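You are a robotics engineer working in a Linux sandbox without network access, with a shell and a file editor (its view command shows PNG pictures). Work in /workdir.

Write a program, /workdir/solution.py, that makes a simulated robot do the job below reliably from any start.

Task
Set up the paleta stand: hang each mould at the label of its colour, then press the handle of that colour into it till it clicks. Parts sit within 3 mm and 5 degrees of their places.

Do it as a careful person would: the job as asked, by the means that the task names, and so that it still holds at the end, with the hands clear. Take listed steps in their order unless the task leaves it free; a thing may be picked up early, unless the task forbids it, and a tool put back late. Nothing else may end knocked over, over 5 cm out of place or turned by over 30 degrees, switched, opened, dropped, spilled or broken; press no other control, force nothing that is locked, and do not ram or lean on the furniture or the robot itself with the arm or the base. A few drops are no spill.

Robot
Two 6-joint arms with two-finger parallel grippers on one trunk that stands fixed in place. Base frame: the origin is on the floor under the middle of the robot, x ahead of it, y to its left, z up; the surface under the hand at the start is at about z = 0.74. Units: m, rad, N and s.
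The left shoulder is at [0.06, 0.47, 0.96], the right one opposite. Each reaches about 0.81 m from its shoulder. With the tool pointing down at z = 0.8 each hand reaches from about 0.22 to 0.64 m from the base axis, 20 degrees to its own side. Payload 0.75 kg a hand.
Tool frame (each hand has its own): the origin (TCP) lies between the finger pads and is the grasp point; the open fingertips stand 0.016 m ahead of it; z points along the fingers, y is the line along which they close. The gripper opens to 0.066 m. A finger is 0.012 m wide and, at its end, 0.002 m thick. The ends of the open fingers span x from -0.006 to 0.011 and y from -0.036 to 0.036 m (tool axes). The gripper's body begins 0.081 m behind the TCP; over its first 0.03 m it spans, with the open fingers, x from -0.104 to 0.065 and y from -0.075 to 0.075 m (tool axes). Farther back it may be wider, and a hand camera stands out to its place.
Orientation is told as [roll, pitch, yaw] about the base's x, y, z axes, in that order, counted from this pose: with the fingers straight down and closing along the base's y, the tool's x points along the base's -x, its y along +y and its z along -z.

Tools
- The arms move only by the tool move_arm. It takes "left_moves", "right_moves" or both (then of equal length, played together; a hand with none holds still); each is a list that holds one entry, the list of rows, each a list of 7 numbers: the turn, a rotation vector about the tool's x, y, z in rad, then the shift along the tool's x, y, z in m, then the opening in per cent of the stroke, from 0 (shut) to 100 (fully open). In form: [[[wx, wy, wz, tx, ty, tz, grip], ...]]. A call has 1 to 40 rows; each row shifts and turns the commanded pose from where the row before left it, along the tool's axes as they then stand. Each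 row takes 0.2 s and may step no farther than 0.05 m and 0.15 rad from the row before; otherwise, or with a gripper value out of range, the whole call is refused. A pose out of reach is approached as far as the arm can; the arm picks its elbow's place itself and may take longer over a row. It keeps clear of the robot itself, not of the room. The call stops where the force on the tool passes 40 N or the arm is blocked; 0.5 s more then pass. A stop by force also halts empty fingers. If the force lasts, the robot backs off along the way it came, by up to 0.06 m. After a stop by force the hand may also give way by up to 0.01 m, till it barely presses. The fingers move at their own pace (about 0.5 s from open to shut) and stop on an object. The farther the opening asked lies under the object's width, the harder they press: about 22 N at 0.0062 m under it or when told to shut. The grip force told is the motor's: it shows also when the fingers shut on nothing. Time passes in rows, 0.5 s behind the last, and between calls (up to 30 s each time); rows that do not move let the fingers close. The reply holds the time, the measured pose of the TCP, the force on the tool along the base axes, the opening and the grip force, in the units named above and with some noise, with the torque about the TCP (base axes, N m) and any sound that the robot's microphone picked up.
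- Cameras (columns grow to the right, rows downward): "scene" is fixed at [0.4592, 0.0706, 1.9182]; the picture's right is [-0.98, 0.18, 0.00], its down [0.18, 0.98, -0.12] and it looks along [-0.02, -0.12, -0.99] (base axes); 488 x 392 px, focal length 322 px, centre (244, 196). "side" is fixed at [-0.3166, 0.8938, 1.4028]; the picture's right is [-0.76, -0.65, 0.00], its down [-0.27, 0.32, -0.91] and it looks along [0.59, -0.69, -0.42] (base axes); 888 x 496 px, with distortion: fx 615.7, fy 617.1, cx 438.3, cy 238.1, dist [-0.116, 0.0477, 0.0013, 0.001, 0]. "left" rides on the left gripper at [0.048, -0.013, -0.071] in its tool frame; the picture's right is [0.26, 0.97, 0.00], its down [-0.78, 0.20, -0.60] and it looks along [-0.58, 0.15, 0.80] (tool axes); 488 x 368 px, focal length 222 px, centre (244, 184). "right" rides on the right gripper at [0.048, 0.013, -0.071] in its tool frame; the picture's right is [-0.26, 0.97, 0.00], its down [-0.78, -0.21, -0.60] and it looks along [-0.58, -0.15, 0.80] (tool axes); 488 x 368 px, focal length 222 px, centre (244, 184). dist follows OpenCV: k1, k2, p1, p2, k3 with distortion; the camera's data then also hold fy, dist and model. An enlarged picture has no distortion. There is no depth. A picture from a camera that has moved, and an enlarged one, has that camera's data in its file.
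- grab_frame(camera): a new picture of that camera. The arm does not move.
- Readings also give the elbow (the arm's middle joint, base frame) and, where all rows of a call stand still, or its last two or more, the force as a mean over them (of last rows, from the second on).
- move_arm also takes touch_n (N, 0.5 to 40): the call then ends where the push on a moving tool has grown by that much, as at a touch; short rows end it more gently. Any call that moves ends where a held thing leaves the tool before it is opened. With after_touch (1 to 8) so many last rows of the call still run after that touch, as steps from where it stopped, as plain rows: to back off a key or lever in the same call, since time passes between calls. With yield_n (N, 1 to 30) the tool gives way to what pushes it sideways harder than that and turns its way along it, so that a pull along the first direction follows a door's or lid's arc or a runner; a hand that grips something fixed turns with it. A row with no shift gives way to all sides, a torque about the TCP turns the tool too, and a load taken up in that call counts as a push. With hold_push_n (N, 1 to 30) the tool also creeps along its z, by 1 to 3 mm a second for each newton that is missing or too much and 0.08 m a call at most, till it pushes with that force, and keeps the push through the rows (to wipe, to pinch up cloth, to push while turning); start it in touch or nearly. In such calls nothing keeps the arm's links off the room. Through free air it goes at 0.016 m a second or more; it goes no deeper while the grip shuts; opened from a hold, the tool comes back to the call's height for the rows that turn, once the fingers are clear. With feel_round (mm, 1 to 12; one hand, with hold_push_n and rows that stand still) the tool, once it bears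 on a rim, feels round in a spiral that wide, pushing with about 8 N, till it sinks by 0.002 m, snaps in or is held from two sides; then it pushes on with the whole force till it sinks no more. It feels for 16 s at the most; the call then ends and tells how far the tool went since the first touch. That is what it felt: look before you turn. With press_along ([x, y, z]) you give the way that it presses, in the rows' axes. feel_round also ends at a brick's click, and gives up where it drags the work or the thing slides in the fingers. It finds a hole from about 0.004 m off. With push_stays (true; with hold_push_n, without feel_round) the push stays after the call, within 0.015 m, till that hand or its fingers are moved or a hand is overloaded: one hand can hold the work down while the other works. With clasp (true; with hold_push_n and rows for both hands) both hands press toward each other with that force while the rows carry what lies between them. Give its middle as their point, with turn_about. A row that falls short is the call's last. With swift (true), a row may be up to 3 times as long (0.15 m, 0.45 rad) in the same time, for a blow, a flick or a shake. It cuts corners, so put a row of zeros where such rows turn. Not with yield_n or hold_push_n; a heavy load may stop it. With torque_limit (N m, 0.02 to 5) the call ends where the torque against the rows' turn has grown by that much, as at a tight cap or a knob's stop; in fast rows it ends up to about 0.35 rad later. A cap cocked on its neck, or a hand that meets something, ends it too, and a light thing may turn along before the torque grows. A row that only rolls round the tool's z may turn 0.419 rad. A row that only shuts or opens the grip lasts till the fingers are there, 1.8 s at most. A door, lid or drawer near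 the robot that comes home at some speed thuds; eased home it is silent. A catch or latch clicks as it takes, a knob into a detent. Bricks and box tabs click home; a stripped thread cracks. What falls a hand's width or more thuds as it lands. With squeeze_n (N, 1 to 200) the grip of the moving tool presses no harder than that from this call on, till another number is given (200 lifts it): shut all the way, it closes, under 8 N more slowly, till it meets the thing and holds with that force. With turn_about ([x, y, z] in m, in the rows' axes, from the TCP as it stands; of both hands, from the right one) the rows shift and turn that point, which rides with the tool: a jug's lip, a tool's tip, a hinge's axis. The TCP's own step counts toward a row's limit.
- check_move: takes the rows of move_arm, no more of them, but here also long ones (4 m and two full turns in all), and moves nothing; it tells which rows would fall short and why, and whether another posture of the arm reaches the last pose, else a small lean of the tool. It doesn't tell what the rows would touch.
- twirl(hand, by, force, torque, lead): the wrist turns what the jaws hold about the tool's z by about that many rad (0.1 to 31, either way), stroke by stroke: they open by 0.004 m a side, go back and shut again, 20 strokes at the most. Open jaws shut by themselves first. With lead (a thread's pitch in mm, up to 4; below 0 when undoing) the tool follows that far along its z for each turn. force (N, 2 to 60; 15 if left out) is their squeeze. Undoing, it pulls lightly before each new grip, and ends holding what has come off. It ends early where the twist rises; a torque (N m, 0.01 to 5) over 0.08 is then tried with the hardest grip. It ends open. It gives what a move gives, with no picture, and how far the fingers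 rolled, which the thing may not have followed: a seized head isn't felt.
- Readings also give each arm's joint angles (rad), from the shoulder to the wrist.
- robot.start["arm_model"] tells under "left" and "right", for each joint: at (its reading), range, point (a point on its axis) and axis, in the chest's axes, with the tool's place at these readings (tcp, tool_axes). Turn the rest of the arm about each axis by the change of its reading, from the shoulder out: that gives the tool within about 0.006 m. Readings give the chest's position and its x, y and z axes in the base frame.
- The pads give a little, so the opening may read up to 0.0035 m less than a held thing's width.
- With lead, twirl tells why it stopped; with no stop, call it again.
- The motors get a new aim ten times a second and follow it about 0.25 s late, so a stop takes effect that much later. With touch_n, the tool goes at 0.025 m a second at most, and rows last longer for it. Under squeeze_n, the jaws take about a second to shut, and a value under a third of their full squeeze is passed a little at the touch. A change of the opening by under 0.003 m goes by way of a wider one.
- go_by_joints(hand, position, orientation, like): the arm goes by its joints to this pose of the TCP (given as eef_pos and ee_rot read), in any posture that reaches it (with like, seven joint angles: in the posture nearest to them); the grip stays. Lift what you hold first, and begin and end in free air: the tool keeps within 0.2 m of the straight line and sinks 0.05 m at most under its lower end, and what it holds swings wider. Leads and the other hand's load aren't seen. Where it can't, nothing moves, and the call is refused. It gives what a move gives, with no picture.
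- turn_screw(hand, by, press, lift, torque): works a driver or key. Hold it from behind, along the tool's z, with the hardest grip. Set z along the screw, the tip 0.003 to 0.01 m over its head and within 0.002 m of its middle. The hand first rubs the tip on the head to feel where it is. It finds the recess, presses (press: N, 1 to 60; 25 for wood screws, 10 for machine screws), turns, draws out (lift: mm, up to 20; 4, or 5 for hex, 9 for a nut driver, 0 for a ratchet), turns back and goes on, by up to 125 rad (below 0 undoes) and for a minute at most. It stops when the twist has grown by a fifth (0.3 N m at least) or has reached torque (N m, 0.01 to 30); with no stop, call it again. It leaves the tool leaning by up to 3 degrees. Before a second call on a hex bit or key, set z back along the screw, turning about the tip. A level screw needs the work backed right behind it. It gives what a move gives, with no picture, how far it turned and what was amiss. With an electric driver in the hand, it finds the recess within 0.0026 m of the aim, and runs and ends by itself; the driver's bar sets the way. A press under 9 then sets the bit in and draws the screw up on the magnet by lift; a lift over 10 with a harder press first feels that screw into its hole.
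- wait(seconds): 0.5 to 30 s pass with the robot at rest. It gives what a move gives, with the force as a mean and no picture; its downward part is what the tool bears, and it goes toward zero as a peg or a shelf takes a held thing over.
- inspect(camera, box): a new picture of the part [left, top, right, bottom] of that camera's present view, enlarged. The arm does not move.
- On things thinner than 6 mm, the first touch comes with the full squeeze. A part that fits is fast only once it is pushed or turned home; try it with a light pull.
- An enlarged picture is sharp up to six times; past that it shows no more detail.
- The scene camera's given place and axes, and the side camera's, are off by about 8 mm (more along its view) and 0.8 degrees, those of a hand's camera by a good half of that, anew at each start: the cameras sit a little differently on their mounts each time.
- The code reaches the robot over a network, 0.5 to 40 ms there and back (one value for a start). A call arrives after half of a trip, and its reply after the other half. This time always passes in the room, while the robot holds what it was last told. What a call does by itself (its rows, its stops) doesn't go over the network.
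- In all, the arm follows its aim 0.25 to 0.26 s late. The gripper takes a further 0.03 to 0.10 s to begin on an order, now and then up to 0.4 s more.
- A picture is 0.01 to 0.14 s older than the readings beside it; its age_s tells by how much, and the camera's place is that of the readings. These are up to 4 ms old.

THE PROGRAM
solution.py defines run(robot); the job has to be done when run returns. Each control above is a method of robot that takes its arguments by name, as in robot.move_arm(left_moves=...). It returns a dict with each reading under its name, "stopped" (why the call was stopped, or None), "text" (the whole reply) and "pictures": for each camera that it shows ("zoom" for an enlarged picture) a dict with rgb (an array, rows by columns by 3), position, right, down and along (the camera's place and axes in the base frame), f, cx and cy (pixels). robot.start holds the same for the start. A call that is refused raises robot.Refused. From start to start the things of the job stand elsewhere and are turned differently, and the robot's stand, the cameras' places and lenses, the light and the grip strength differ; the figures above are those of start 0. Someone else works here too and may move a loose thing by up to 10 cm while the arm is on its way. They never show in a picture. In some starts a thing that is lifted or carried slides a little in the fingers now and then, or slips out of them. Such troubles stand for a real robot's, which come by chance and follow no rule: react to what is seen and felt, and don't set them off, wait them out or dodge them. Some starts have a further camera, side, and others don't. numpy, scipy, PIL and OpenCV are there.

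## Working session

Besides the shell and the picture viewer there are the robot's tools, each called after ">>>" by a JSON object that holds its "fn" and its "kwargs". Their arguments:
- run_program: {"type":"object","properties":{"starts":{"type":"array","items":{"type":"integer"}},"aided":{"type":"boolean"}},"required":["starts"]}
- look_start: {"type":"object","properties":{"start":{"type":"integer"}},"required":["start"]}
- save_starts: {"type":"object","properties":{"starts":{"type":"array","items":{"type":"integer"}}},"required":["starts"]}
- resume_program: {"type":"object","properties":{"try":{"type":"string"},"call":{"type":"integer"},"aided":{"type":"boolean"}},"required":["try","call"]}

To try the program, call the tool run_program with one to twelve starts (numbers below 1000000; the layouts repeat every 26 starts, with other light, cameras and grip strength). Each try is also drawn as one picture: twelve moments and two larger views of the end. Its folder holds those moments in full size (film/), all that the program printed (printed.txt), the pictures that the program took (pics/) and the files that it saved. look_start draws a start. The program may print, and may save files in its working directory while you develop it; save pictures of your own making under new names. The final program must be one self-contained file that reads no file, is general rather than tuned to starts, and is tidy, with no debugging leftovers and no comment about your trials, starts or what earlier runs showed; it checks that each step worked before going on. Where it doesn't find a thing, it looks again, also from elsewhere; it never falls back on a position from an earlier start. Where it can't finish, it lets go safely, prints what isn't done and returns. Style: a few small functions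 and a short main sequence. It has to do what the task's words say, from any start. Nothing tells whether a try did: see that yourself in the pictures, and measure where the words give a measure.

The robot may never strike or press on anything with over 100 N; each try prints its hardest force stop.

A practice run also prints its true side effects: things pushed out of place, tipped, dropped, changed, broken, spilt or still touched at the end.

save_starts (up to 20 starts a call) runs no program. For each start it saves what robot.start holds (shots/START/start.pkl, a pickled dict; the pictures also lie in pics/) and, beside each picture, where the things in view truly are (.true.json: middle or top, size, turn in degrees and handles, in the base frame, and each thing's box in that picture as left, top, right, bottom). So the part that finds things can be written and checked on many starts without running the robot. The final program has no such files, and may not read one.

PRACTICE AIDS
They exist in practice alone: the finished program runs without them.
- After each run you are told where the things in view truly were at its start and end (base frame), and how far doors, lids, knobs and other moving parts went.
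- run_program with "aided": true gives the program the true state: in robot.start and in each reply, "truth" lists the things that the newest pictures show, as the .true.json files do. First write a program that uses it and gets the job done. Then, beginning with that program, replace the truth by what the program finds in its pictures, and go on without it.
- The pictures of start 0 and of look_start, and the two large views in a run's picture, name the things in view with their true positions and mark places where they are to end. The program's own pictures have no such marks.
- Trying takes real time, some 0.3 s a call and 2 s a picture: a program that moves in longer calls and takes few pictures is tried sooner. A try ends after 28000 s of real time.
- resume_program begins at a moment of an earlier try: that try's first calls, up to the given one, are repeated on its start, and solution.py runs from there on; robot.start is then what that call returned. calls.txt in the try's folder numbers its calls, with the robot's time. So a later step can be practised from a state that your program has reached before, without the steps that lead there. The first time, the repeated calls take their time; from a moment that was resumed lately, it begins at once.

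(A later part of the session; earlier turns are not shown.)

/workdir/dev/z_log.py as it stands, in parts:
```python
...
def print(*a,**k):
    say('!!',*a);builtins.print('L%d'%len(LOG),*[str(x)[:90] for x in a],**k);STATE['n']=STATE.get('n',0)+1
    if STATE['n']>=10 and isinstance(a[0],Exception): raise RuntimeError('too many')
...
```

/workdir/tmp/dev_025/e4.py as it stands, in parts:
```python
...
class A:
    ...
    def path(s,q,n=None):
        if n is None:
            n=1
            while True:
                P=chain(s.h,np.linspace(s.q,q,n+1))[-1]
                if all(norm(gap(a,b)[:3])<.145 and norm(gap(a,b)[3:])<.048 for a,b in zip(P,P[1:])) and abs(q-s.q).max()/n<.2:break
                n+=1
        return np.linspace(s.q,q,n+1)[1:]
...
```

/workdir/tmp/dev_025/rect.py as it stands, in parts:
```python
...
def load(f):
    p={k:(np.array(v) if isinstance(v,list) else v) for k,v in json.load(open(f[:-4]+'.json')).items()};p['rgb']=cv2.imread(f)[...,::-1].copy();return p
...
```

```bash
cd /workdir/dev; cat h_act.py
```

```text
# ---------------------------------------------------------------- looking with a hand

def find_mount(arm, picture):
    """Finds where the camera truly sits on the hand, from the fingers in its picture."""
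    fingers = Shape([FINGER[0] * [1, side, 1] + Y * side * arm.told("opening") / 2 for side in (1, -1)], spacing=2 * MM)
    fingers.weight *= fingers.points[:, 2] > -26 * MM
    doubt = spread(0.3, (3.5, 3.5, 8), arm.told_mount, fingers.centre)
    found = fit(View(picture, arm.told_mount), fingers, "black", np.eye(4), doubt, 200)
    if found.share() > 0.7:
        arm.mount = inv(found.pose) @ arm.told_mount


def likely_poses(arm, world, view, count=4000):
    """Poses in which the load may have come to sit between the fingers: a few that match its colour best."""
    part, usual, tip = arm.load, GRASPS[arm.load.shape], shift(*FINGERTIP)
    odds = np.exp(-abs(usual.widths - arm.told("opening")) / (3 * MM))
    slides = spin(1, world.chance.normal(0, 0.3, count))
    slides[:, :3, 3] = world.chance.normal(0, [8 * MM, 0, 8 * MM], (count, 3))
    poses = arm.tool() @ tip @ slides @ inv(usual.poses[world.chance.choice(len(odds), count, p=odds / odds.sum())] @ tip)
    absent = np.full(view.rgb.shape[:2], -0.7, np.float32)
    for finger, pose in arm.fingers(arm.tool()):
        paint(absent, view, apply(pose, finger.corners), -0.1)
    image = np.maximum(2 * view.mask(part.colour) - 1, absent)[::4, ::4]

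    def match(pose):
        canvas = np.zeros(image.shape, np.float32)
        for solid in part.shape.solids:
            paint(canvas, view, apply(pose, solid), 1, lambda pixels: pixels / 4)
        return (canvas * image).sum()

    kept = []
    for pose in sorted(poses, key=match, reverse=True)[:200]:
        if len(kept) < 12 and all(miss(pose, other @ way, 1) > 9 * MM for other in kept for way in WAYS_ROUND):
            kept.append(pose)
    return kept


def check_load(arm, world, view):
    """Finds how the load sits between the fingers, where it may have slid or swung."""
    part, tool = arm.load, arm.tool()
    pinch, held = tool @ shift(*FINGERTIP - 5 * MM * Z), tool @ arm.grip
    world.aim_view(view, arm, part)
    view.alike = [(t.shape, t.pose) for t in world.riders(world.stand) if t.colour == part.colour and t.pose is not None]

    def attempt(guess, size):
        doubt = spread(np.multiply((1, 2, 1), size), (1.3 * size, 0.6, 1.3 * size), pinch, apply(guess, part.shape.centre))
        return fit(view, CLOSE_UP[part.shape], part.colour, guess, doubt)

    found = attempt(held, 1)
    if found.share() < 0.9:
        found = max(found, attempt(held, 4), key=lambda f: f.score() + 4 * (f is found))
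    if found.share() < 0.78:
        swung = [pinch @ turn(Y * rad(swing)) @ inv(pinch) @ held for swing in (-18, 18, -36, 36, -55, 55, -75, 75)]
        others = [attempt(attempt(pose, 4).pose, 1.5) for pose in swung + likely_poses(arm, world, view)]
        better = [f for f in others if f.share() > np.clip(0.8, found.share() + 0.1, found.share() + 0.3)]
        found = max([found, *better], key=lambda f: f.score() + 10 * (f is found) - 150 * miss(held, f.pose, 1))
    if found.share() < (0.68 if part.shape is MOULD else 0.45):
        raise Trouble(f"the {part.name} is not seen in the hand")
    arm.grip = inv(tool) @ found.pose
    if miss(held, found.pose, 1) > 0.017:
        raise Trouble(f"the {part.name} has slid in the fingers")
    return found


def allow_for_motion(arm, world):
    """Adds the doubt that comes with the arm's motion since its last look, and with what it may have touched."""
    moved = min(norm(arm.joints - arm.looked_from), 1.5)
    world.loosen(arm, np.diag(np.r_[rad([0.1, 0.1, 0.1, 0.3, 0.3, 0.3]), [1 * MM] * 3] ** 2) * (0.1 + moved))
    arm.looked_from = arm.joints
    points = apply(arm.tool(), np.vstack([HAND_POINTS + HAND_OPENS * arm.told("opening"), load_points(arm)]))
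    touched = {t.carrier or t for t in world.things if t.pose is not None and distance(points, [(t.shape, t.pose)]).min() < 6 * MM}
    for thing in touched:
        world.loosen(thing, spread(1, 0.7) if thing in world.parts else spread((0.1, 0.1, 0.5), (1.5, 1.5, 0.1)))


def load_points(arm):
    return apply(arm.grip, PART_POINTS[arm.load.shape]) if arm.load else np.zeros((0, 3))


def look(arm, world, target=None, picture=None):
    """Brings the arm's offsets, the things in view and its load's place in the hand into line with a new picture."""
    view = View(picture or arm.picture(), gains=arm.gains)
    allow_for_motion(arm, world)
    for thing in world.things[1:]:
        if thing is not target and thing.pose is not None and norm(thing.middle()[:3, 3] - arm.camera()[:3, 3]) < 0.45:
            found = world.compare(arm, view, thing)
            if found.due > 40 and found.share() > 0.78:
                world.accept(arm, thing, found)
                thing.seen_close |= found.share() > 0.88
            elif found.due > 40 and found.share() < 0.35 and not thing.carrier:
                thing.seen_close = False
    if target:
        expected = target.middle()
        locate(world, arm, view, target)
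        if target.pose is None or miss(expected, target.middle()) > 0.015:
            raise Trouble(f"the {target.name} is not where it was")
        target.seen_close = True
    if arm.load:
        check_load(arm, world, view)
    return view


# ---------------------------------------------------------------- moving

CLEARANCE = 0.02
PARKED = {"left": np.array([0.6, -0.62, 1.85, 0, 2.0, 0]), "right": np.array([-0.3, -0.62, 1.85, 0, 2.0, 0])}


def route(arm, world, goal):
    """Joint readings that lead to the goal clear of everything, with a load always over the table.

    Near its two ends the way may be as tight as they are. A load may swing, so it gets a wider berth if it can.
    """
    obstacles = world.obstacles() + [world.by_the_wall]
    opening, load = max(arm.opening, arm.told("opening")), load_points(arm)
    ends = np.array([arm.joints, goal])
    tips, had = arm.frames(ends)[-1][:, :3, 3], room(arm, ends, opening, obstacles, 2 * CLEARANCE, load)

    def berth(joints):
        return distance(apply(arm.frames(joints)[-1], load), world.placed()).min(1, initial=np.inf)

    @functools.lru_cache(None)
    def free(a, b, widening, wide):
        joints = np.linspace(a, b, 2 + int(abs(np.subtract(b, a)) @ [35, 35, 30, 12, 14, 8]))
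        points = arm.frames(joints)[-1][:, :3, 3]
        away = norm(points[:, None] - tips, axis=2)
        if wide and (berth(joints) < np.minimum((berth(ends) - MM + widening * away).min(1), 2.5 * CLEARANCE)).any():
            return False
        needed = np.minimum((had - MM + widening * away).min(1), CLEARANCE)
        over = world.on_table(points, 0.02) | (away.min(1) < 0.06) | (not arm.load)
        out = outreach(joints).min() > min(LEAST_OUTREACH, outreach(ends).min() - MM)
        out &= arm.elbow_room(joints).min() > arm.elbow_room(ends).min() - 2 * MM
        return out and over.all() and (room(arm, joints, opening, obstacles, 2 * CLEARANCE, load) > needed).all()

    def vias(end, size):
        tool = arm.frames(end)[-1]
        lifts = [0.15 * Z * size, *world.chance.uniform([-0.12, -0.12, 0.03], [0.12, 0.12, 0.25], (6, 3)) * size]
        raised = arm.solve(np.array([shift(*lift) @ tool for lift in lifts]))[int(end[4] < 0)]
        bends = world.chance.uniform([-0.3, -1.1, -0.6, 0, -1.3, 0], [0.8, -0.1, 0.7, 0, 0.5, 0], (6, 6)) * size
        bent = end + bends * [SENSE[arm.side][0], 1, 1, 1, np.sign(end[4]), 1]
        points = [end, *raised[abs(raised - end).max(1) < 1.5], *np.clip(bent, *(LIMITS + [[0.05], [-0.05]]))]
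        return list(map(tuple, points))

    for demands, size in itertools.product(((0.2, bool(arm.load)), (0.2, False), (0.1, False), (0.05, False)), (0.4, 0.7, 1)):
        ways = [list(dict.fromkeys([tuple(ends[0]), a, b, tuple(goal)]))
                for a, b in itertools.product(vias(ends[0], size), vias(goal, size))]
        for way in sorted(ways, key=lambda way: abs(np.diff(way, axis=0) * [3, 3, 2, 1, 1, 1]).max(1, initial=0).sum()):
            legs = list(zip(way, way[1:]))
            if all(free(*leg, *demands) for leg in legs[:1] + legs[:0:-1]):
                return np.array(way[1:])
    raise Trouble(f"the {arm.side} arm finds no free way")


def park(arm, world):
    if abs(arm.joints - PARKED[arm.side]).max() > 0.15:
        arm.swing(route(arm, world, PARKED[arm.side]))


def travel(arm, world, goal):
    for other in world.arms:
        if other is not arm:
            park(other, world)
    arm.swing(route(arm, world, goal))


def viewpoint(arm, world, point):
    """The best found of the places from which the hand's camera sees a point: a mark, and the joint readings."""
    tips, rolls = world.chance.normal(0, 0.3, (2, 600)), world.chance.uniform(-np.pi, np.pi, 600)
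    away = world.chance.uniform(0.19, 0.33, 600)
    cameras = spin(0, tips[0]) @ spin(1, tips[1]) @ spin(2, rolls) @ turn(X * np.pi)
    cameras[:, :3, 3] = point - cameras[:, :3, 2] * away[:, None]
    marks, joints = reach(arm, cameras @ turn(-0.25 * X) @ inv(arm.mount), 0 * Z)
    joints = joints[:, 2]
    marks -= 15 * away + 2 * norm(tips, axis=0) + 0.3 * abs(joints - arm.joints).sum(1)
    sight = point + (cameras[:, None, :3, 3] - point) * np.linspace(0.15, 0.8, 20)[:, None]
    marks -= 3 * (distance(sight, world.placed(), 0.01).min(1) < 3 * MM)
    able = np.flatnonzero(np.isfinite(marks))
    able = able[room(arm, joints[able], OPEN, world.obstacles(), 0.04, load_points(arm)) > 0.035]
    return max(zip(marks[able], joints[able]), key=lambda item: item[0], default=(-np.inf, None))


def peek(world, point):
    """Takes the hand that can do it best to where it sees a point, and looks. Gives the arm and its view."""
    mark, joints, arm = max(((*viewpoint(arm, world, point), arm) for arm in world.arms), key=lambda item: item[0])
    if joints is None:
        raise Trouble("no hand can look there")
    arm.opening = OPEN
    travel(arm, world, joints)
    return arm, look(arm, world)


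def approach(arm, world, tool, lift, stroke, target):
    """Travels to a stroke of the work at a tool pose (a function), stopping short of it to look."""
    def strokes():
        mark, joints = reach(arm, tool()[None], lift)
        if not np.isfinite(mark[0]):
            raise Trouble(f"the {arm.side} arm cannot get there")
        return joints[0]

    near = strokes()[stroke]
    gaps = (0, 0.015, 0.03, 0.06) if arm.load else (0.06, 0.03, 0)
    poses = [shift(0, 0, up) @ arm.frames(near)[-1] @ shift(0, 0, -back) for back in gaps for up in gaps]
    joints = arm.solve(np.array(poses))[int(near[4] < 0)]
    joints = joints[(abs(joints - near).max(1) < 0.9) & (arm.elbow_room(joints) > arm.elbow_room(near) - MM)]
    travel(arm, world, joints[room(arm, joints, arm.opening, world.obstacles(), 0.035, load_points(arm)).round(4).argmax()])
    look(arm, world, target)
    travel(arm, world, strokes()[stroke])


def settle(arm, world, goal, within, target):
    """Moves and looks in turn till the tool is that close to its goal: a function, as it shifts with what is seen."""
    upward = 0.3 if arm.load else 0.7
    for attempt in range(4):
        arm.glide(goal(), within, upward)
        look(arm, world, target)
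        if arm.grounded or miss(arm.tool(), goal(), upward) < (1.3 + 0.3 * attempt) * within:
            return
    if miss(arm.tool(), goal(), upward) > 3 * within:
        raise Trouble(f"the {arm.side} hand does not get into place")


# ---------------------------------------------------------------- handling

def patiently(world):
    return contextlib.suppress(Trouble, world.robot.Refused, np.linalg.LinAlgError)


def best_opening(arm, world, part, way):
    """The opening that leaves most play round the part without coming close to anything else."""
    joints = reach(arm, (part.pose @ way.grasp)[None], 0 * Z)[1][0, :3]

    def mark(opening):
        return (room(arm, joints, opening, [(part.shape, part.pose)], 0.01).min() + 0.1 * opening
                + 3 * room(arm, joints, opening, world.obstacles(part), 6 * MM).min())

    return max(np.minimum(way.width + np.arange(9, 26, 4) * MM, OPEN), key=mark)


def draw_back(arm):
    """Opens the fingers a little and draws them back along themselves."""
    arm.set_opening(max(arm.width, arm.told("opening")) + 7 * MM)
    arm.shift_by(-BACK * arm.tool()[:3, 2])


def pick(world, part, way):
    """Takes hold of a part as planned and lifts it clear."""
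    arm, lift = way.arm, way_out(part, world.obstacles(part))
    arm.opening = best_opening(arm, world, part, way)
    part.vain_grasps.append(part.pose @ way.grasp)
    approach(arm, world, lambda: part.pose @ way.grasp, lift, 0, part)
    look(arm, world, part)
    if not rate_pick(arm, part, Grasps(way.grasp[None], np.array([way.width]), 0), world.obstacles(part))[0] > way.pick_mark - 8:
        raise Trouble(f"there is less room at the {part.name} than it seemed")
    for back, within in ((0.016, 2 * MM), (0, 1.5 * MM)):
        settle(arm, world, lambda: part.pose @ way.grasp @ shift(0, 0, -back), within, part)
    lift, arm.width = way_out(part, world.obstacles(part)), way.width
    arm.set_opening(0)
    if abs(arm.told("opening") + MM - way.width) > 4.5 * MM or arm.told("opening") < MM:
        draw_back(arm)
        world.forget(part)
        raise Trouble(f"the fingers missed the {part.name}")
    off = gap(np.eye(4), inv(arm.tool()) @ part.pose @ way.grasp)
    arm.load, arm.grip = part, nudged(np.eye(4), off * [0, 1, 0, 1, 0, 1]) @ inv(way.grasp)
    arm.deliveries, part.picks, part.vain_grasps = 0, part.picks + 1, []
    world.forget(part)
    arm.shift_by(lift)
    look(arm, world)


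def lower(arm, world, place, stages, target):
    """Brings the load over a place (a function that gives its pose) and down by stages (height, how exactly)."""
    def tool(height=0):
        return shift(0, 0, height) @ place() @ inv(arm.grip)

    approach(arm, world, tool, Z * stages[0][0], 4, target)
    look(arm, world, target)
    for height, within in stages:
        if miss(arm.tool(), tool(height), 0.3) > within:
            settle(arm, world, lambda: tool(height), within, target)
    return tool


def let_go(arm, world):
    part, arm.load = arm.load, None
    world.place(part, arm.tool() @ arm.grip, spread(4, 3), arm)
    draw_back(arm)


def lay_down(arm, world, rest):
    part = arm.load
    tool = lower(arm, world, lambda: rest, [(OVER_REST, 8 * MM), (0.012, 3 * MM)], None)
    arm.follow(arm.line(tool(1.5 * MM)))
    let_go(arm, world)
    world.place(part, rest, spread(6, (5, 5, 2)), arm)
    look(arm, world, part)


def set_down(arm, world):
    """Puts a load, however it sits in the hand, gently on a free spot of the table."""
    spots = world.chance.uniform([world.front, -0.6, TABLE + 0.04], [0.7, 0.45, TABLE + 0.04], (600, 3))
    tools = spin(1, world.chance.normal(0, 0.3, 600)) @ spin(2, world.chance.uniform(-np.pi, np.pi, 600)) @ turn(X * np.pi)
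    tools[:, :3, 3] = spots
    marks, joints = reach(arm, tools, 0.1 * Z)
    marks += 100 * distance(spots, world.placed(), 0.1) - 20 * ~world.on_table(spots, 0.1)
    with patiently(world):
        travel(arm, world, joints[marks.argmax(), 4])
    with patiently(world):
        arm.creep(shift(0, 0, TABLE + 0.04 - arm.tool()[2, 3]) @ arm.tool())
    part = arm.load
    let_go(arm, world)
    world.forget(part)
    raise Trouble(f"the {part.name} had to be set down")


def hang(arm, world, way):
    """Lowers the mould in the hand into its slot and checks that it hangs there."""
    mould = arm.load
    tool = lower(arm, world, lambda: world.seat(mould) @ way, [(OVER_SEAT - 6 * MM, 2.2 * MM), (0.03, 1.3 * MM)], world.stand)
    arm.creep(tool(3 * MM))
    let_go(arm, world)
    world.place(mould, world.seat(mould), spread(2, 2), world.stand)
    look(arm, world, mould)
    if not mould.carrier:
        raise Trouble(f"the {mould.name} is not seen to hang straight")


def press(arm, world, way):
    """Lowers the handle in the hand into its mould and presses till it clicks."""
    handle, arm.clicked = arm.load, False
    tool = lower(arm, world, lambda: world.seat(handle) @ way, [(OVER_SEAT - 4 * MM, 4 * MM), (0.025, 1.3 * MM)], world.stand)
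    arm.glide(tool(0.011), MM, 0.3)
    path = arm.line(tool(-0.016), 2 * MM)
    for piece in [path[:5], *path[5:, None]]:
        arm.follow(piece)
        if arm.clicked or (arm.tool() - arm.frames(piece[-1])[-1])[2, 3] > 8 * MM:
            break
    if not arm.clicked:
        arm.feel_down(16)
    arm.send([arm.at_ease()])
    if not arm.clicked:
        raise Trouble(f"the {handle.name} did not click")
    let_go(arm, world)
    world.fasten(handle)
    look(arm, world, handle)


def deliver(arm, world, rest=None):
    """Takes the part in the hand to its seat if it can go there now; else lays it down, by choice at this rest."""
    part = arm.load
    arm.deliveries += 1
    if arm.deliveries > 5 or world.stand.pose is None:
        return set_down(arm, world)
    held = Grasps(inv(arm.grip)[None], np.array([arm.width]), np.zeros(1))
    marks = rate_seat(arm, world, part, held)[:, 0]
    if rest is None and marks.max() > -16 and part in due_parts(world) and arm.deliveries < 4:
        return (hang if part.shape is MOULD else press)(arm, world, WAYS_ROUND[marks.argmax()])
    if rest is None or rate(arm, rest @ held.poses, held.widths + 6 * MM, Z * OVER_REST, world.obstacles())[0] < -12:
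        rest = best_rest(arm, world, part, held, held.marks, both_ways(RESTS[part.shape]))[2]
    if rest is None:
        rest = best_rest(arm, world, part, held, held.marks, tilted_rests(part.shape, held))[2]
    return set_down(arm, world) if rest is None else lay_down(arm, world, rest)
```

```bash
cd /workdir/dev; cat f_world.py i_main.py
```

```text
# ---------------------------------------------------------------- the table and what is on it

class Thing:
    """A shape with its colour and, once it has been seen, its pose."""

    def __init__(self, shape, colour=None, name=""):
        self.shape, self.colour, self.name = shape, colour, name
        self.pose = self.carrier = None
        self.seen_close, self.troubles, self.picks, self.vain_grasps = False, 0, 0, []

    def middle(self):
        return self.pose @ shift(*self.shape.centre)

    def camera(self):
        return self.pose

    def motion(self, point):
        return lever(self.middle()[:3, 3], point)

    def correct(self, step):
        if self.pose is not None:
            self.pose = nudged(self.middle(), step) @ shift(*-self.shape.centre)


class World:
    """The arms, the scene camera and the things, with one covariance for all that is unsure about them."""

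    def __init__(self, robot):
        self.robot, self.chance, in_step = robot, np.random.default_rng(0), []
        self.arms = [Arm(robot, side, in_step) for side in SHOULDER]
        self.stand, self.holder = Thing(STAND, None, "stand"), Thing(HOLDER, None, "holder")
        self.board, self.leaflet = Thing(BOARD, None, "board"), Thing(LEAFLET, "white", "leaflet")
        self.moulds = {colour: Thing(MOULD, colour, f"{colour} mould") for colour in COLOURS}
        self.handles = {colour: Thing(HANDLE, colour, f"{colour} handle") for colour in COLOURS}
        self.parts = [*self.moulds.values(), *self.handles.values()]
        self.things = [self.leaflet, self.stand, self.holder, self.board, *self.parts]
        self.task, self.overview, self.edges_seen = self.stand, None, []
        self.eye = Thing(Shape([block(-1, 1, -1, 1, -1, 1)]))
        owners = [*self.arms, self.eye, *self.things]
        ends = np.cumsum([0] + [9 if owner in self.arms else 6 for owner in owners])
        self.span = {owner: slice(a, b) for owner, a, b in zip(owners, ends, ends[1:])}
        self.doubt = np.zeros((ends[-1], ends[-1]))
        for arm in self.arms:
            self.loosen(arm, np.diag(np.r_[rad([1, 1.2, 1.2, 2.5, 2.5, 2.5]), [3 * MM] * 3] ** 2))
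        self.eye.pose = camera_pose(robot.start["pictures"]["scene"])
        self.loosen(self.eye, spread(0.6, (6, 6, 14), self.eye.pose))
        self.set_table(0.3, -0.62)

    def set_table(self, front, right):
        """Takes the table's edges; a wall may stand at its right end and a loaded table at its left."""
        self.front, self.right, self.left = front, right, right + TABLE_LENGTH
        for arm in self.arms:
            arm.wall = right
        top = TABLE / MM
        self.fixed = [(Shape([solid], spacing=1), np.eye(4)) for solid in (
            block(0, 1200, -900, 900, 600, top - 2), block(-300, 187, -630, 630, 700, 835),
            block(-60, 165, 365, 575, 830, 850), block(-60, 165, -575, -365, 830, 850),
            block(-20, 135, 400, 540, 830, 1010), block(-20, 135, -540, -400, 830, 1010),
            block(-220, -90, -60, 60, 830, 2000), block(-500, 1200, -1000, right / MM - 15, 0, 2000),
            block(200, 1200, self.left / MM + 20, 1200, 600, top + 55))]
        self.by_the_wall = (Shape([block(-500, 1200, -1000, right / MM + 25, top + 150, 2000)], spacing=1), np.eye(4))

    def on_table(self, points, margin):
        """Whether these points are over the part of the table that the arms can reach."""
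        x, y = points[..., 0], points[..., 1]
        return (x > self.front + margin) & (x < 0.75 - margin) & (y > self.right + margin) & (y < self.left - margin)

    def placed(self, but=None):
        """Shapes and poses of the things that stand somewhere, all but one."""
        return [(t.shape, t.pose) for t in self.things if t is not but and t.pose is not None]

    def obstacles(self, but=None):
        return self.fixed + self.placed(but)

    def seat(self, part):
        """Where a part belongs: a mould in its slot, a handle on its mould."""
        mould = self.moulds[part.colour]
        return mould.pose if part is not mould and mould.carrier else self.stand.pose @ SEATS[part.colour]

    def in_seat(self, part):
        return self.stand.pose is not None and min(miss(part.pose @ way, self.seat(part)) for way in WAYS_ROUND) < 3.5 * MM

    def riders(self, thing):
        return [part for part in self.parts if part.carrier is thing]

    def fasten(self, part):
        """Takes a part to be in its seat, so that it goes wherever the stand goes."""
        part.carrier = self.stand
        self.place(part, self.stand.pose @ SEATS[part.colour], spread(0.6, (0.5, 0.5, 0.3), self.stand.pose), self.stand)

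    def loosen(self, owner, doubt):
        """Adds to the doubt about an arm or a thing, and about all that this thing carries."""
        effect = np.eye(len(self.doubt))[:, self.span[owner]]
        for rider in self.riders(owner):
            effect[self.span[rider]] = owner.motion(rider.middle()[:3, 3])
        self.doubt += effect @ doubt @ effect.T

    def place(self, thing, pose, doubt, by=None):
        """Gives a thing a new pose, which has that doubt of its own and shares the doubt of what it is placed by."""
        thing.pose = pose
        mixing = np.eye(len(self.doubt))
        mixing[self.span[thing]] = 0
        if by is not None:
            mixing[self.span[thing], self.span[by]] = by.motion(thing.middle()[:3, 3])
        self.doubt = mixing @ self.doubt @ mixing.T
        self.doubt[self.span[thing], self.span[thing]] += doubt
        for rider in self.riders(thing):
            self.fasten(rider)

    def forget(self, thing):
        for lost in (thing, *self.riders(thing)):
            lost.pose, lost.seen_close = None, False
        thing.carrier = None

    def relation(self, eye, thing):
        """How all that is unsure shifts a thing as one camera sees it."""
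        rows = np.zeros((6, len(self.doubt)))
        rows[:, self.span[thing]], rows[:, self.span[eye]] = np.eye(6), -eye.motion(thing.middle()[:3, 3])
        return rows

    def aim_view(self, view, eye, but=None):
        """Puts the view at its camera's place, with all that may hide a thing from it."""
        view.pose, view.hiders, view.alike = eye.camera(), self.placed(but), []
        for arm in self.arms if eye is self.eye else [eye]:
            view.hiders += arm.fingers(arm.tool()) + (arm.body() if eye is self.eye else [])
            if arm.load not in (None, but):
                view.hiders.append((arm.load.shape, arm.tool() @ arm.grip))

    def compare(self, eye, view, thing, starts=60):
        """Fits a thing in a view, as far from its pose as the doubts allow."""
        self.aim_view(view, eye, thing)
        rows = self.relation(eye, thing)
        return fit(view, thing.shape, thing.colour, thing.pose, rows @ self.doubt @ rows.T, starts)

    def accept(self, eye, thing, found):
        """Takes a fit as true: the cameras and the things share out the error as their doubts say."""
        rows, seen = self.relation(eye, thing), inv(eye.camera()) @ found.pose
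        doubt = rows @ self.doubt @ rows.T
        gain = self.doubt @ rows.T @ inv(doubt)
        step = gain @ gap(thing.middle(), found.pose @ shift(*thing.shape.centre))
        self.doubt -= gain @ (doubt - found.doubt) @ gain.T
        for owner, span in self.span.items():
            owner.correct(step[span])
        thing.pose = eye.camera() @ seen


# ---------------------------------------------------------------- the job

def loose(world):
    """The things, other than the leaflet, that are in no hand."""
    return [thing for thing in world.things[1:] if all(thing is not arm.load for arm in world.arms)]


def due_parts(world):
    """The parts whose turn it is: the moulds, and when these hang, their handles."""
    todo = [part for part in world.parts if not part.carrier and part.troubles + part.picks < 16]
    return [p for p in todo if p.shape is MOULD] or [p for p in todo if world.moulds[p.colour].carrier]


def survey(world):
    """Checks all things in a new overview, and looks for those that are missing."""
    for arm in world.arms:
        if not arm.load:
            park(arm, world)
    picture = world.robot.grab_frame(camera="scene")["pictures"]["scene"]
    gains = colour_gains(picture)
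    view = View(overview(world.robot, picture), world.eye.pose, gains)
    if not any(arm.load for arm in world.arms):
        world.edges_seen.append(table_edges(view))
        world.set_table(*np.median(world.edges_seen, axis=0))
    locate(world, world.eye, View(picture, gains=gains), world.leaflet)
    for thing in loose(world):
        covered = thing.shape is MOULD and world.handles[thing.colour].carrier
        if not (covered or thing.carrier and thing.pose is None):
            locate(world, world.eye, view, thing)
    for thing in loose(world):
        if thing.pose is None and not thing.carrier:
            locate(world, world.eye, view, thing)
    world.overview = view


def search(world, thing):
    """Looks with the hands for a thing: a handle first on its mould, then most of all where the scene camera cannot see."""
    if thing.shape is HANDLE and world.moulds[thing.colour].carrier:
        if locate(world, *peek(world, world.seat(thing)[:3, 3]), thing):
            return
    spots = world.chance.uniform([world.front, -0.62, TABLE + 0.02], [0.7, 0.45, TABLE + 0.02], (400, 3))
    world.aim_view(world.overview, world.eye)
    unseen = world.overview.hidden(spots) | ~world.overview.inside(world.overview.project(spots))
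    odds = (unseen + 0.05) * (distance(spots, world.placed()) > 0.005) + 1e-6
    for _ in range(8):
        spot = spots[world.chance.choice(len(spots), p=odds / odds.sum())]
        arm, view = peek(world, spot)
        if locate(world, arm, view, thing):
            return
        odds[view.inside(view.project(spots), 40) & ~view.hidden(spots)] *= 0.02
    raise Trouble(f"the {thing.name} is not to be seen")


def examine(world, thing):
    """Makes sure of a thing's pose by a close look."""
    for _ in range(2):
        if thing.pose is not None and not thing.seen_close:
            thing.seen_close = locate(world, *peek(world, thing.middle()[:3, 3]), thing)
    if not thing.seen_close:
        world.forget(thing)
        search(world, thing)
        thing.seen_close = True


def get_ready(world):
    """Moves the arms out of the scene camera's way, finds the things, and sets the hands' cameras right."""
    for arm in world.arms:
        find_mount(arm, world.robot.start["pictures"][arm.side])
        with patiently(world):
            arm.sync(arm.joints + [0, -0.1, 0, 0, 0.1, 0])
            arm.follow([PARKED[arm.side]])
    survey(world)
    for arm in world.arms:
        latest = arm.reply
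        arm.read(world.robot.start)
        view = look(arm, world, picture=world.robot.start["pictures"][arm.side])
        if world.leaflet.pose is None:
            locate(world, arm, view, world.leaflet)
        arm.read(latest)


def boxed_in(world):
    """The handles that can be reached now but could hardly be once all moulds hang."""
    hung = [(MOULD, world.seat(mould)) for mould in world.moulds.values() if not mould.carrier]

    def ease(handle, more):
        return max(rate_pick(arm, handle, GRASPS[HANDLE], world.obstacles(handle) + more).max() for arm in world.arms)

    return [handle for handle in world.handles.values() if hung and handle.pose is not None and not handle.troubles + handle.picks
            and distance(handle.middle()[:3, 3], hung, 0.15) < 0.15 and ease(handle, hung) < min(-6, ease(handle, []) - 3)]


def next_step(world):
    """Takes one part one step nearer to its seat."""
    for arm in world.arms:
        if arm.load:
            world.task = arm.load
            with patiently(world):
                locate(world, arm, look(arm, world), world.stand)
            return deliver(arm, world)
    for world.task in (world.stand, *world.parts):
        if not world.task.carrier and world.task.troubles < 2:
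            examine(world, world.task)
    early, plans = boxed_in(world), []
    for world.task in early or sorted(due_parts(world), key=lambda part: part.troubles + (0, -1, 0, 2)[min(part.picks, 3)]):
        best = max((way.mark for way, _ in plans), default=-np.inf)
        if best < -9 and (world.task.seen_close or best < -20):
            examine(world, world.task)
            plans.append((plan(world, world.task, not early), world.task))
    way, world.task = max(plans, key=lambda item: item[0].mark - 5 * item[1].troubles)
    if not np.isfinite(way.mark):
        raise Trouble(f"the {world.task.name} cannot be grasped")
    pick(world, world.task, way)
    deliver(way.arm, world, way.rest)


def back_off(arm, world):
    """Takes a hand out from between the things, and notes whether it still holds its load."""
    if arm.told("opening") < MM:
        arm.load = None
    if arm.load:
        part, arm.width = arm.load, arm.told("opening") + MM
        part.pose = arm.tool() @ arm.grip
        over_seat = world.stand.pose is not None and norm((world.seat(part) - part.pose)[:2, 3]) < 0.03
        lift = Z * max(world.seat(part)[2, 3] + OVER_SEAT - part.pose[2, 3], 0.01) if over_seat else way_out(part, world.obstacles(part))
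        part.pose = None
    else:
        lift = -BACK * arm.tool()[:3, 2]
        if not arm.opening:
            arm.set_opening(max(arm.width, arm.told("opening")) + 7 * MM)
    if room(arm, arm.joints[None], arm.opening, world.obstacles(), CLEARANCE, load_points(arm))[0] < CLEARANCE:
        arm.shift_by(lift)


def recover(world):
    for arm in world.arms:
        with patiently(world):
            back_off(arm, world)
    with patiently(world):
        survey(world)


def finish(world):
    """Lays down what the hands still hold, takes them clear, and tells what is not done."""
    for arm in world.arms:
        with patiently(world):
            if arm.load:
                set_down(arm, world)
        with patiently(world):
            park(arm, world)
    for part in world.parts:
        if not part.carrier:
            print(f"not done: the {part.name} is not in its place")


def run(robot):
    world = World(robot)
    get_ready(world)
    for _ in range(60):
        try:
            if not due_parts(world):
                survey(world)
                if not due_parts(world):
                    break
            next_step(world)
        except (Trouble, robot.Refused, np.linalg.LinAlgError) as trouble:
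            print(trouble)
            world.task.troubles += 1
            recover(world)
    finish(world)
```

```bash
cd /workdir; awk '$2>690 && $2<880' runs/053_start3006/calls.txt | tr '\n' ';' | cut -c1-4000; echo; ls runs/053_start3006/pics | head -5
```

```text
521 692.6 s move_arm;522 692.7 s grab_frame;523 696.6 s move_arm;524 696.6 s grab_frame;525 702.5 s move_arm;526 702.5 s grab_frame;527 706.4 s move_arm;528 706.4 s grab_frame;529 714.8 s move_arm;530 715.5 s go_by_joints;531 718.7 s move_arm;532 718.7 s grab_frame;533 725.5 s move_arm;534 725.5 s grab_frame;535 735.0 s move_arm;536 735.8 s go_by_joints;537 741.3 s move_arm;538 741.4 s grab_frame;539 749.2 s move_arm;540 749.2 s grab_frame;541 749.3 s inspect;542 749.4 s inspect;543 749.5 s inspect;544 749.6 s inspect;545 749.6 s inspect;546 749.7 s inspect;547 749.8 s inspect;548 764.2 s move_arm;549 764.2 s grab_frame;550 770.6 s move_arm;551 770.6 s grab_frame;552 779.7 s move_arm;553 779.7 s grab_frame;554 787.0 s move_arm;555 787.0 s grab_frame;556 792.1 s move_arm;557 792.1 s grab_frame;558 799.7 s move_arm;559 799.7 s grab_frame;560 805.0 s move_arm;561 805.7 s go_by_joints;562 809.3 s move_arm;563 809.3 s grab_frame;564 813.6 s move_arm;565 814.4 s go_by_joints;566 816.6 s move_arm;567 816.6 s grab_frame;568 821.5 s move_arm;569 822.3 s go_by_joints;570 824.8 s move_arm;571 824.8 s grab_frame;572 829.5 s move_arm;573 829.5 s grab_frame;574 829.6 s inspect;575 829.7 s inspect;576 829.7 s inspect;577 829.8 s inspect;578 829.9 s inspect;579 830.0 s inspect;580 830.1 s inspect;581 844.2 s go_by_joints;582 847.3 s move_arm;583 847.3 s grab_frame;584 851.6 s move_arm;585 851.6 s grab_frame;586 857.1 s move_arm;587 857.8 s go_by_joints;588 863.6 s move_arm;589 863.6 s grab_frame;590 875.5 s move_arm;591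 876.2 s go_by_joints;

000_left.json
000_left.png
000_right.json
000_right.png
000_scene.json
```

```bash
cd /workdir/runs/053_start3006; ls pics | grep png | tr '\n' ' ' | cut -c1-6000 | tail -c 3500; echo; cat pics/000_right.json | head -c 600
```

```text
ight.png 307_right.png 313_right.png 326_right.png 328_right.png 330_right.png 334_right.png 337_right.png 341_right.png 343_right.png 345_right.png 352_right.png 362_right.png 364_right.png 366_right.png 370_right.png 373_right.png 376_right.png 378_right.png 381_right.png 384_right.png 388_right.png 390_right.png 392_right.png 396_right.png 399_right.png 403_right.png 405_right.png 407_right.png 414_right.png 417_right.png 425_right.png 429_right.png 431_right.png 437_right.png 442_right.png 446_right.png 450_right.png 453_right.png 459_scene.png 460_zoom.png 461_zoom.png 462_zoom.png 463_zoom.png 464_zoom.png 465_zoom.png 466_zoom.png 468_right.png 470_right.png 472_right.png 476_right.png 480_right.png 483_right.png 486_right.png 488_right.png 491_right.png 495_right.png 497_right.png 499_right.png 503_right.png 508_right.png 511_right.png 517_scene.png 518_zoom.png 519_zoom.png 520_zoom.png 521_zoom.png 522_zoom.png 523_zoom.png 524_zoom.png 526_right.png 528_right.png 530_right.png 532_right.png 534_right.png 537_right.png 539_right.png 543_left.png 547_right.png 550_scene.png 551_zoom.png 552_zoom.png 553_zoom.png 554_zoom.png 555_zoom.png 556_zoom.png 557_zoom.png 559_right.png 561_right.png 563_right.png 565_right.png 568_right.png 570_right.png 574_left.png 576_left.png 581_right.png 583_scene.png 584_zoom.png 585_zoom.png 586_zoom.png 587_zoom.png 588_zoom.png 589_zoom.png 590_zoom.png 592_right.png 594_right.png 596_right.png 598_right.png 601_right.png 603_right.png 607_left.png 611_right.png 615_left.png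 617_scene.png 618_zoom.png 619_zoom.png 620_zoom.png 621_zoom.png 622_zoom.png 623_zoom.png 624_zoom.png 627_right.png 629_right.png 633_left.png 638_right.png 640_right.png 642_right.png 644_right.png 646_right.png 648_right.png 651_scene.png 652_zoom.png 653_zoom.png 654_zoom.png 655_zoom.png 656_zoom.png 657_zoom.png 658_zoom.png 660_right.png 662_right.png 664_right.png 668_left.png 673_right.png 675_right.png 677_right.png 679_scene.png 680_zoom.png 681_zoom.png 682_zoom.png 683_zoom.png 684_zoom.png 685_zoom.png 686_zoom.png 688_right.png 690_right.png 692_right.png 694_right.png 696_right.png 698_right.png 700_right.png 702_right.png 705_right.png 707_scene.png 708_zoom.png 709_zoom.png 710_zoom.png 711_zoom.png 712_zoom.png 713_zoom.png 714_zoom.png 716_right.png 718_right.png 720_right.png 722_right.png 724_right.png 726_right.png 728_right.png 733_left.png 735_left.png 737_scene.png 738_zoom.png 739_zoom.png 740_zoom.png 741_zoom.png 742_zoom.png 743_zoom.png 744_zoom.png 747_right.png 749_right.png 751_right.png 755_left.png 759_right.png 761_right.png 763_right.png 766_right.png 768_right.png 770_scene.png 771_zoom.png 772_zoom.png 773_zoom.png 774_zoom.png 775_zoom.png 776_zoom.png 777_zoom.png 779_right.png 781_right.png 783_right.png 785_right.png 787_right.png 789_right.png 791_right.png 793_right.png 795_right.png 798_scene.png 799_zoom.png 800_zoom.png 801_zoom.png 802_zoom.png 803_zoom.png 804_zoom.png 805_zoom.png 807_right.png 809_right.png 811_right.png 815_right.png 818_right.png 821_right.png 824_right.png 827_scene.png 828_zoom.png 829_zoom.png 830_zoom.png 831_zoom.png 832_zoom.png 833_zoom.png 834_zoom.png 836_right.png 838_right.png 842_right.png 844_right.png 847_right.png 849_right.png 854_scene.png 855_zoom.png 856_zoom.png 857_zoom.png 858_zoom.png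 859_zoom.png 860_zoom.png 861_zoom.png 862_scene.png 863_zoom.png 864_zoom.png 865_zoom.png 866_zoom.png 867_zoom.png 868_zoom.png 869_zoom.png 

{"position": [0.3289, -0.2282, 1.1149], "right": [0.2554, 0.9668, -0.0066], "down": [0.7812, -0.2023, 0.5906], "along": [0.5697, -0.1561, -0.8069], "f": 222.3, "cx": 244.0, "cy": 184.0, "age_s": 0.115}
```

```bash
cd /workdir/runs/053_start3006; python3 - <<'EOF'
import json, glob, os
from PIL import Image, ImageDraw
names=['570_right','574_left','576_left','581_right','583_scene','592_right','594_right','596_right','598_right','601_right','603_right','607_left','611_right','615_left','617_scene','627_right']
W,H=366,276
im=Image.new('RGB',(W*4,H*4))
for i,n in enumerate(names):
    j=json.load(open(f'pics/{n}.json')); print(n,j['position'],j['along'])
    p=Image.open(f'pics/{n}.png').convert('RGB').resize((W,H)); ImageDraw.Draw(p).text((3,3),n,fill=(255,0,0))
    im.paste(p,((i%4)*W,(i//4)*H))
im.save('/tmp/sheet_3006.png')
EOF
```

```text
570_right [0.5184, -0.0862, 1.0525] [0.0717, -0.2073, -0.9757]
574_left [0.4575, 0.3311, 0.9591] [0.2207, 0.1846, -0.9577]
576_left [0.6073, 0.0475, 0.9929] [0.1085, -0.1837, -0.977]
581_right [0.631, -0.1501, 1.0034] [0.0268, 0.2585, -0.9657]
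583_scene [0.2748, -0.316, 1.8193] [0.2027, 0.1862, -0.9614]
592_right [0.513, -0.2957, 1.0284] [0.3388, 0.0028, -0.9409]
594_right [0.4011, -0.5402, 0.9564] [0.0973, -0.2172, -0.9713]
596_right [0.6042, -0.2328, 0.9879] [-0.2863, 0.3876, -0.8762]
598_right [0.4627, 0.0029, 0.9551] [-0.0781, -0.1621, -0.9837]
601_right [0.4274, -0.0788, 0.9352] [0.282, 0.3014, -0.9109]
603_right [0.5909, -0.3238, 0.9665] [-0.0907, 0.3278, -0.9403]
607_left [0.6356, 0.4643, 0.9714] [-0.1639, 0.1005, -0.9813]
611_right [0.3441, -0.4669, 0.9476] [0.2041, 0.0818, -0.9755]
615_left [0.3612, 0.3921, 0.955] [0.398, -0.0122, -0.9174]
617_scene [0.2748, -0.316, 1.8193] [0.2027, 0.1862, -0.9614]
627_right [0.4739, -0.2772, 1.0329] [0.5712, 0.1209, -0.8119]
```

View /tmp/sheet_3006.png

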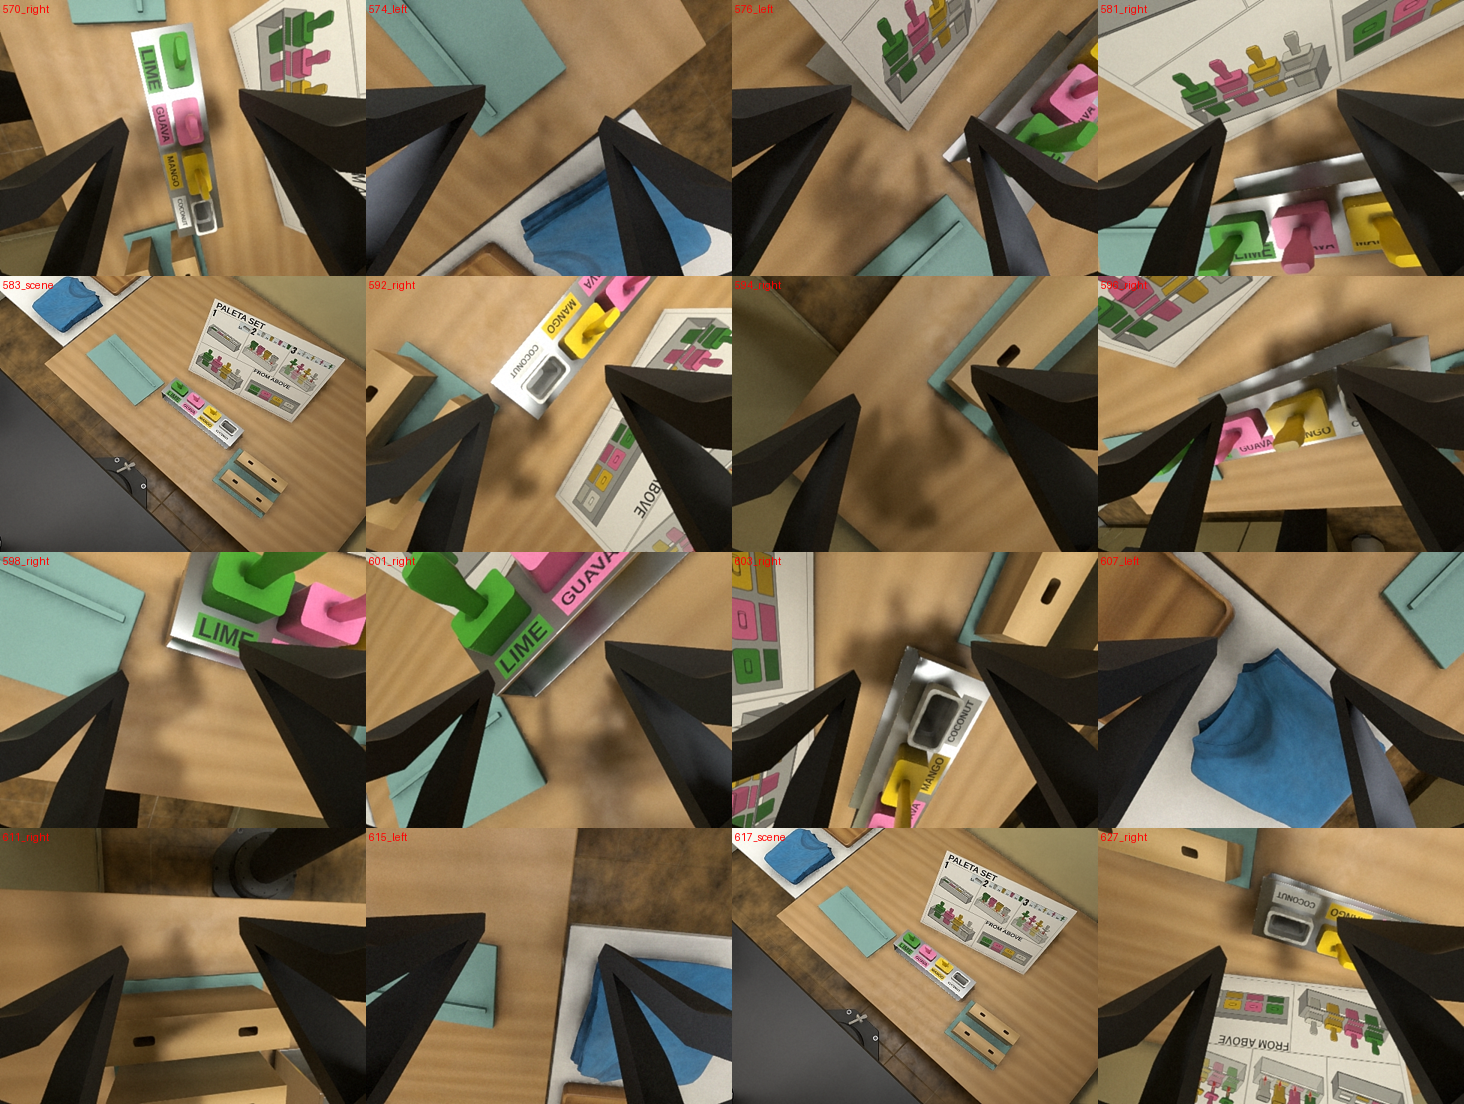

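```bash
cd /workdir/runs/053_start3006; python3 - <<'EOF'
import json, glob, os
from PIL import Image, ImageDraw
allp=sorted(os.path.basename(p)[:-4] for p in glob.glob('pics/*.png') if 'zoom' not in p)
names=[n for n in allp if 425<=int(n[:3])<=517][:28]
W,H=280,211
im=Image.new('RGB',(W*5,H*6))
for i,n in enumerate(names):
    j=json.load(open(f'pics/{n}.json')); print(n,j['position'],j['along'])
    p=Image.open(f'pics/{n}.png').convert('RGB').resize((W,H)); ImageDraw.Draw(p).text((3,3),n,fill=(255,0,0))
    im.paste(p,((i%5)*W,(i//5)*H))
im.save('/tmp/sheet_3006b.png')
EOF
```

```text
425_right [0.4321, -0.2133, 0.9393] [0.6508, 0.2155, -0.728]
429_right [0.6948, -0.4161, 1.0063] [-0.5047, 0.0155, -0.8631]
431_right [0.7008, -0.4169, 0.8893] [-0.5015, 0.0266, -0.8648]
437_right [0.7051, -0.4148, 0.8604] [-0.5015, 0.0206, -0.8649]
442_right [0.707, -0.4167, 0.8449] [-0.5025, 0.0245, -0.8642]
446_right [0.7074, -0.4151, 0.8507] [-0.4919, 0.0258, -0.8703]
450_right [0.706, -0.4137, 0.8464] [-0.502, 0.0215, -0.8646]
453_right [0.7051, -0.4147, 0.881] [-0.5056, 0.0239, -0.8624]
459_scene [0.2748, -0.316, 1.8193] [0.2027, 0.1862, -0.9614]
468_right [0.6232, -0.4377, 0.9715] [0.0278, -0.1593, -0.9869]
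470_right [0.5553, -0.4351, 0.9986] [0.7193, 0.0578, -0.6923]
472_right [0.5593, -0.4303, 0.8752] [0.7175, 0.0625, -0.6938]
476_right [0.562, -0.4321, 0.8485] [0.7137, 0.0621, -0.6977]
480_right [0.5643, -0.4311, 0.836] [0.7147, 0.0574, -0.6971]
483_right [0.5641, -0.4308, 0.8714] [0.7179, 0.0622, -0.6934]
486_right [0.3829, -0.182, 0.8708] [-0.1564, 0.6965, -0.7003]
488_right [0.3844, -0.1834, 0.8683] [-0.1723, 0.7114, -0.6813]
491_right [0.3866, -0.1825, 0.8451] [-0.1689, 0.7114, -0.6821]
495_right [0.3925, -0.1891, 0.8752] [-0.1716, 0.7162, -0.6764]
497_right [0.291, 0.0295, 0.9607] [0.296, -0.7714, -0.5634]
499_right [0.3023, 0.0113, 0.845] [0.295, -0.7781, -0.5545]
503_right [0.3083, 0.0031, 0.8194] [0.2929, -0.7758, -0.5588]
508_right [0.3134, -0.0009, 0.8104] [0.2937, -0.7761, -0.5579]
511_right [0.312, -0.0014, 0.8454] [0.2872, -0.7788, -0.5576]
517_scene [0.2748, -0.316, 1.8193] [0.2027, 0.1862, -0.9614]
```

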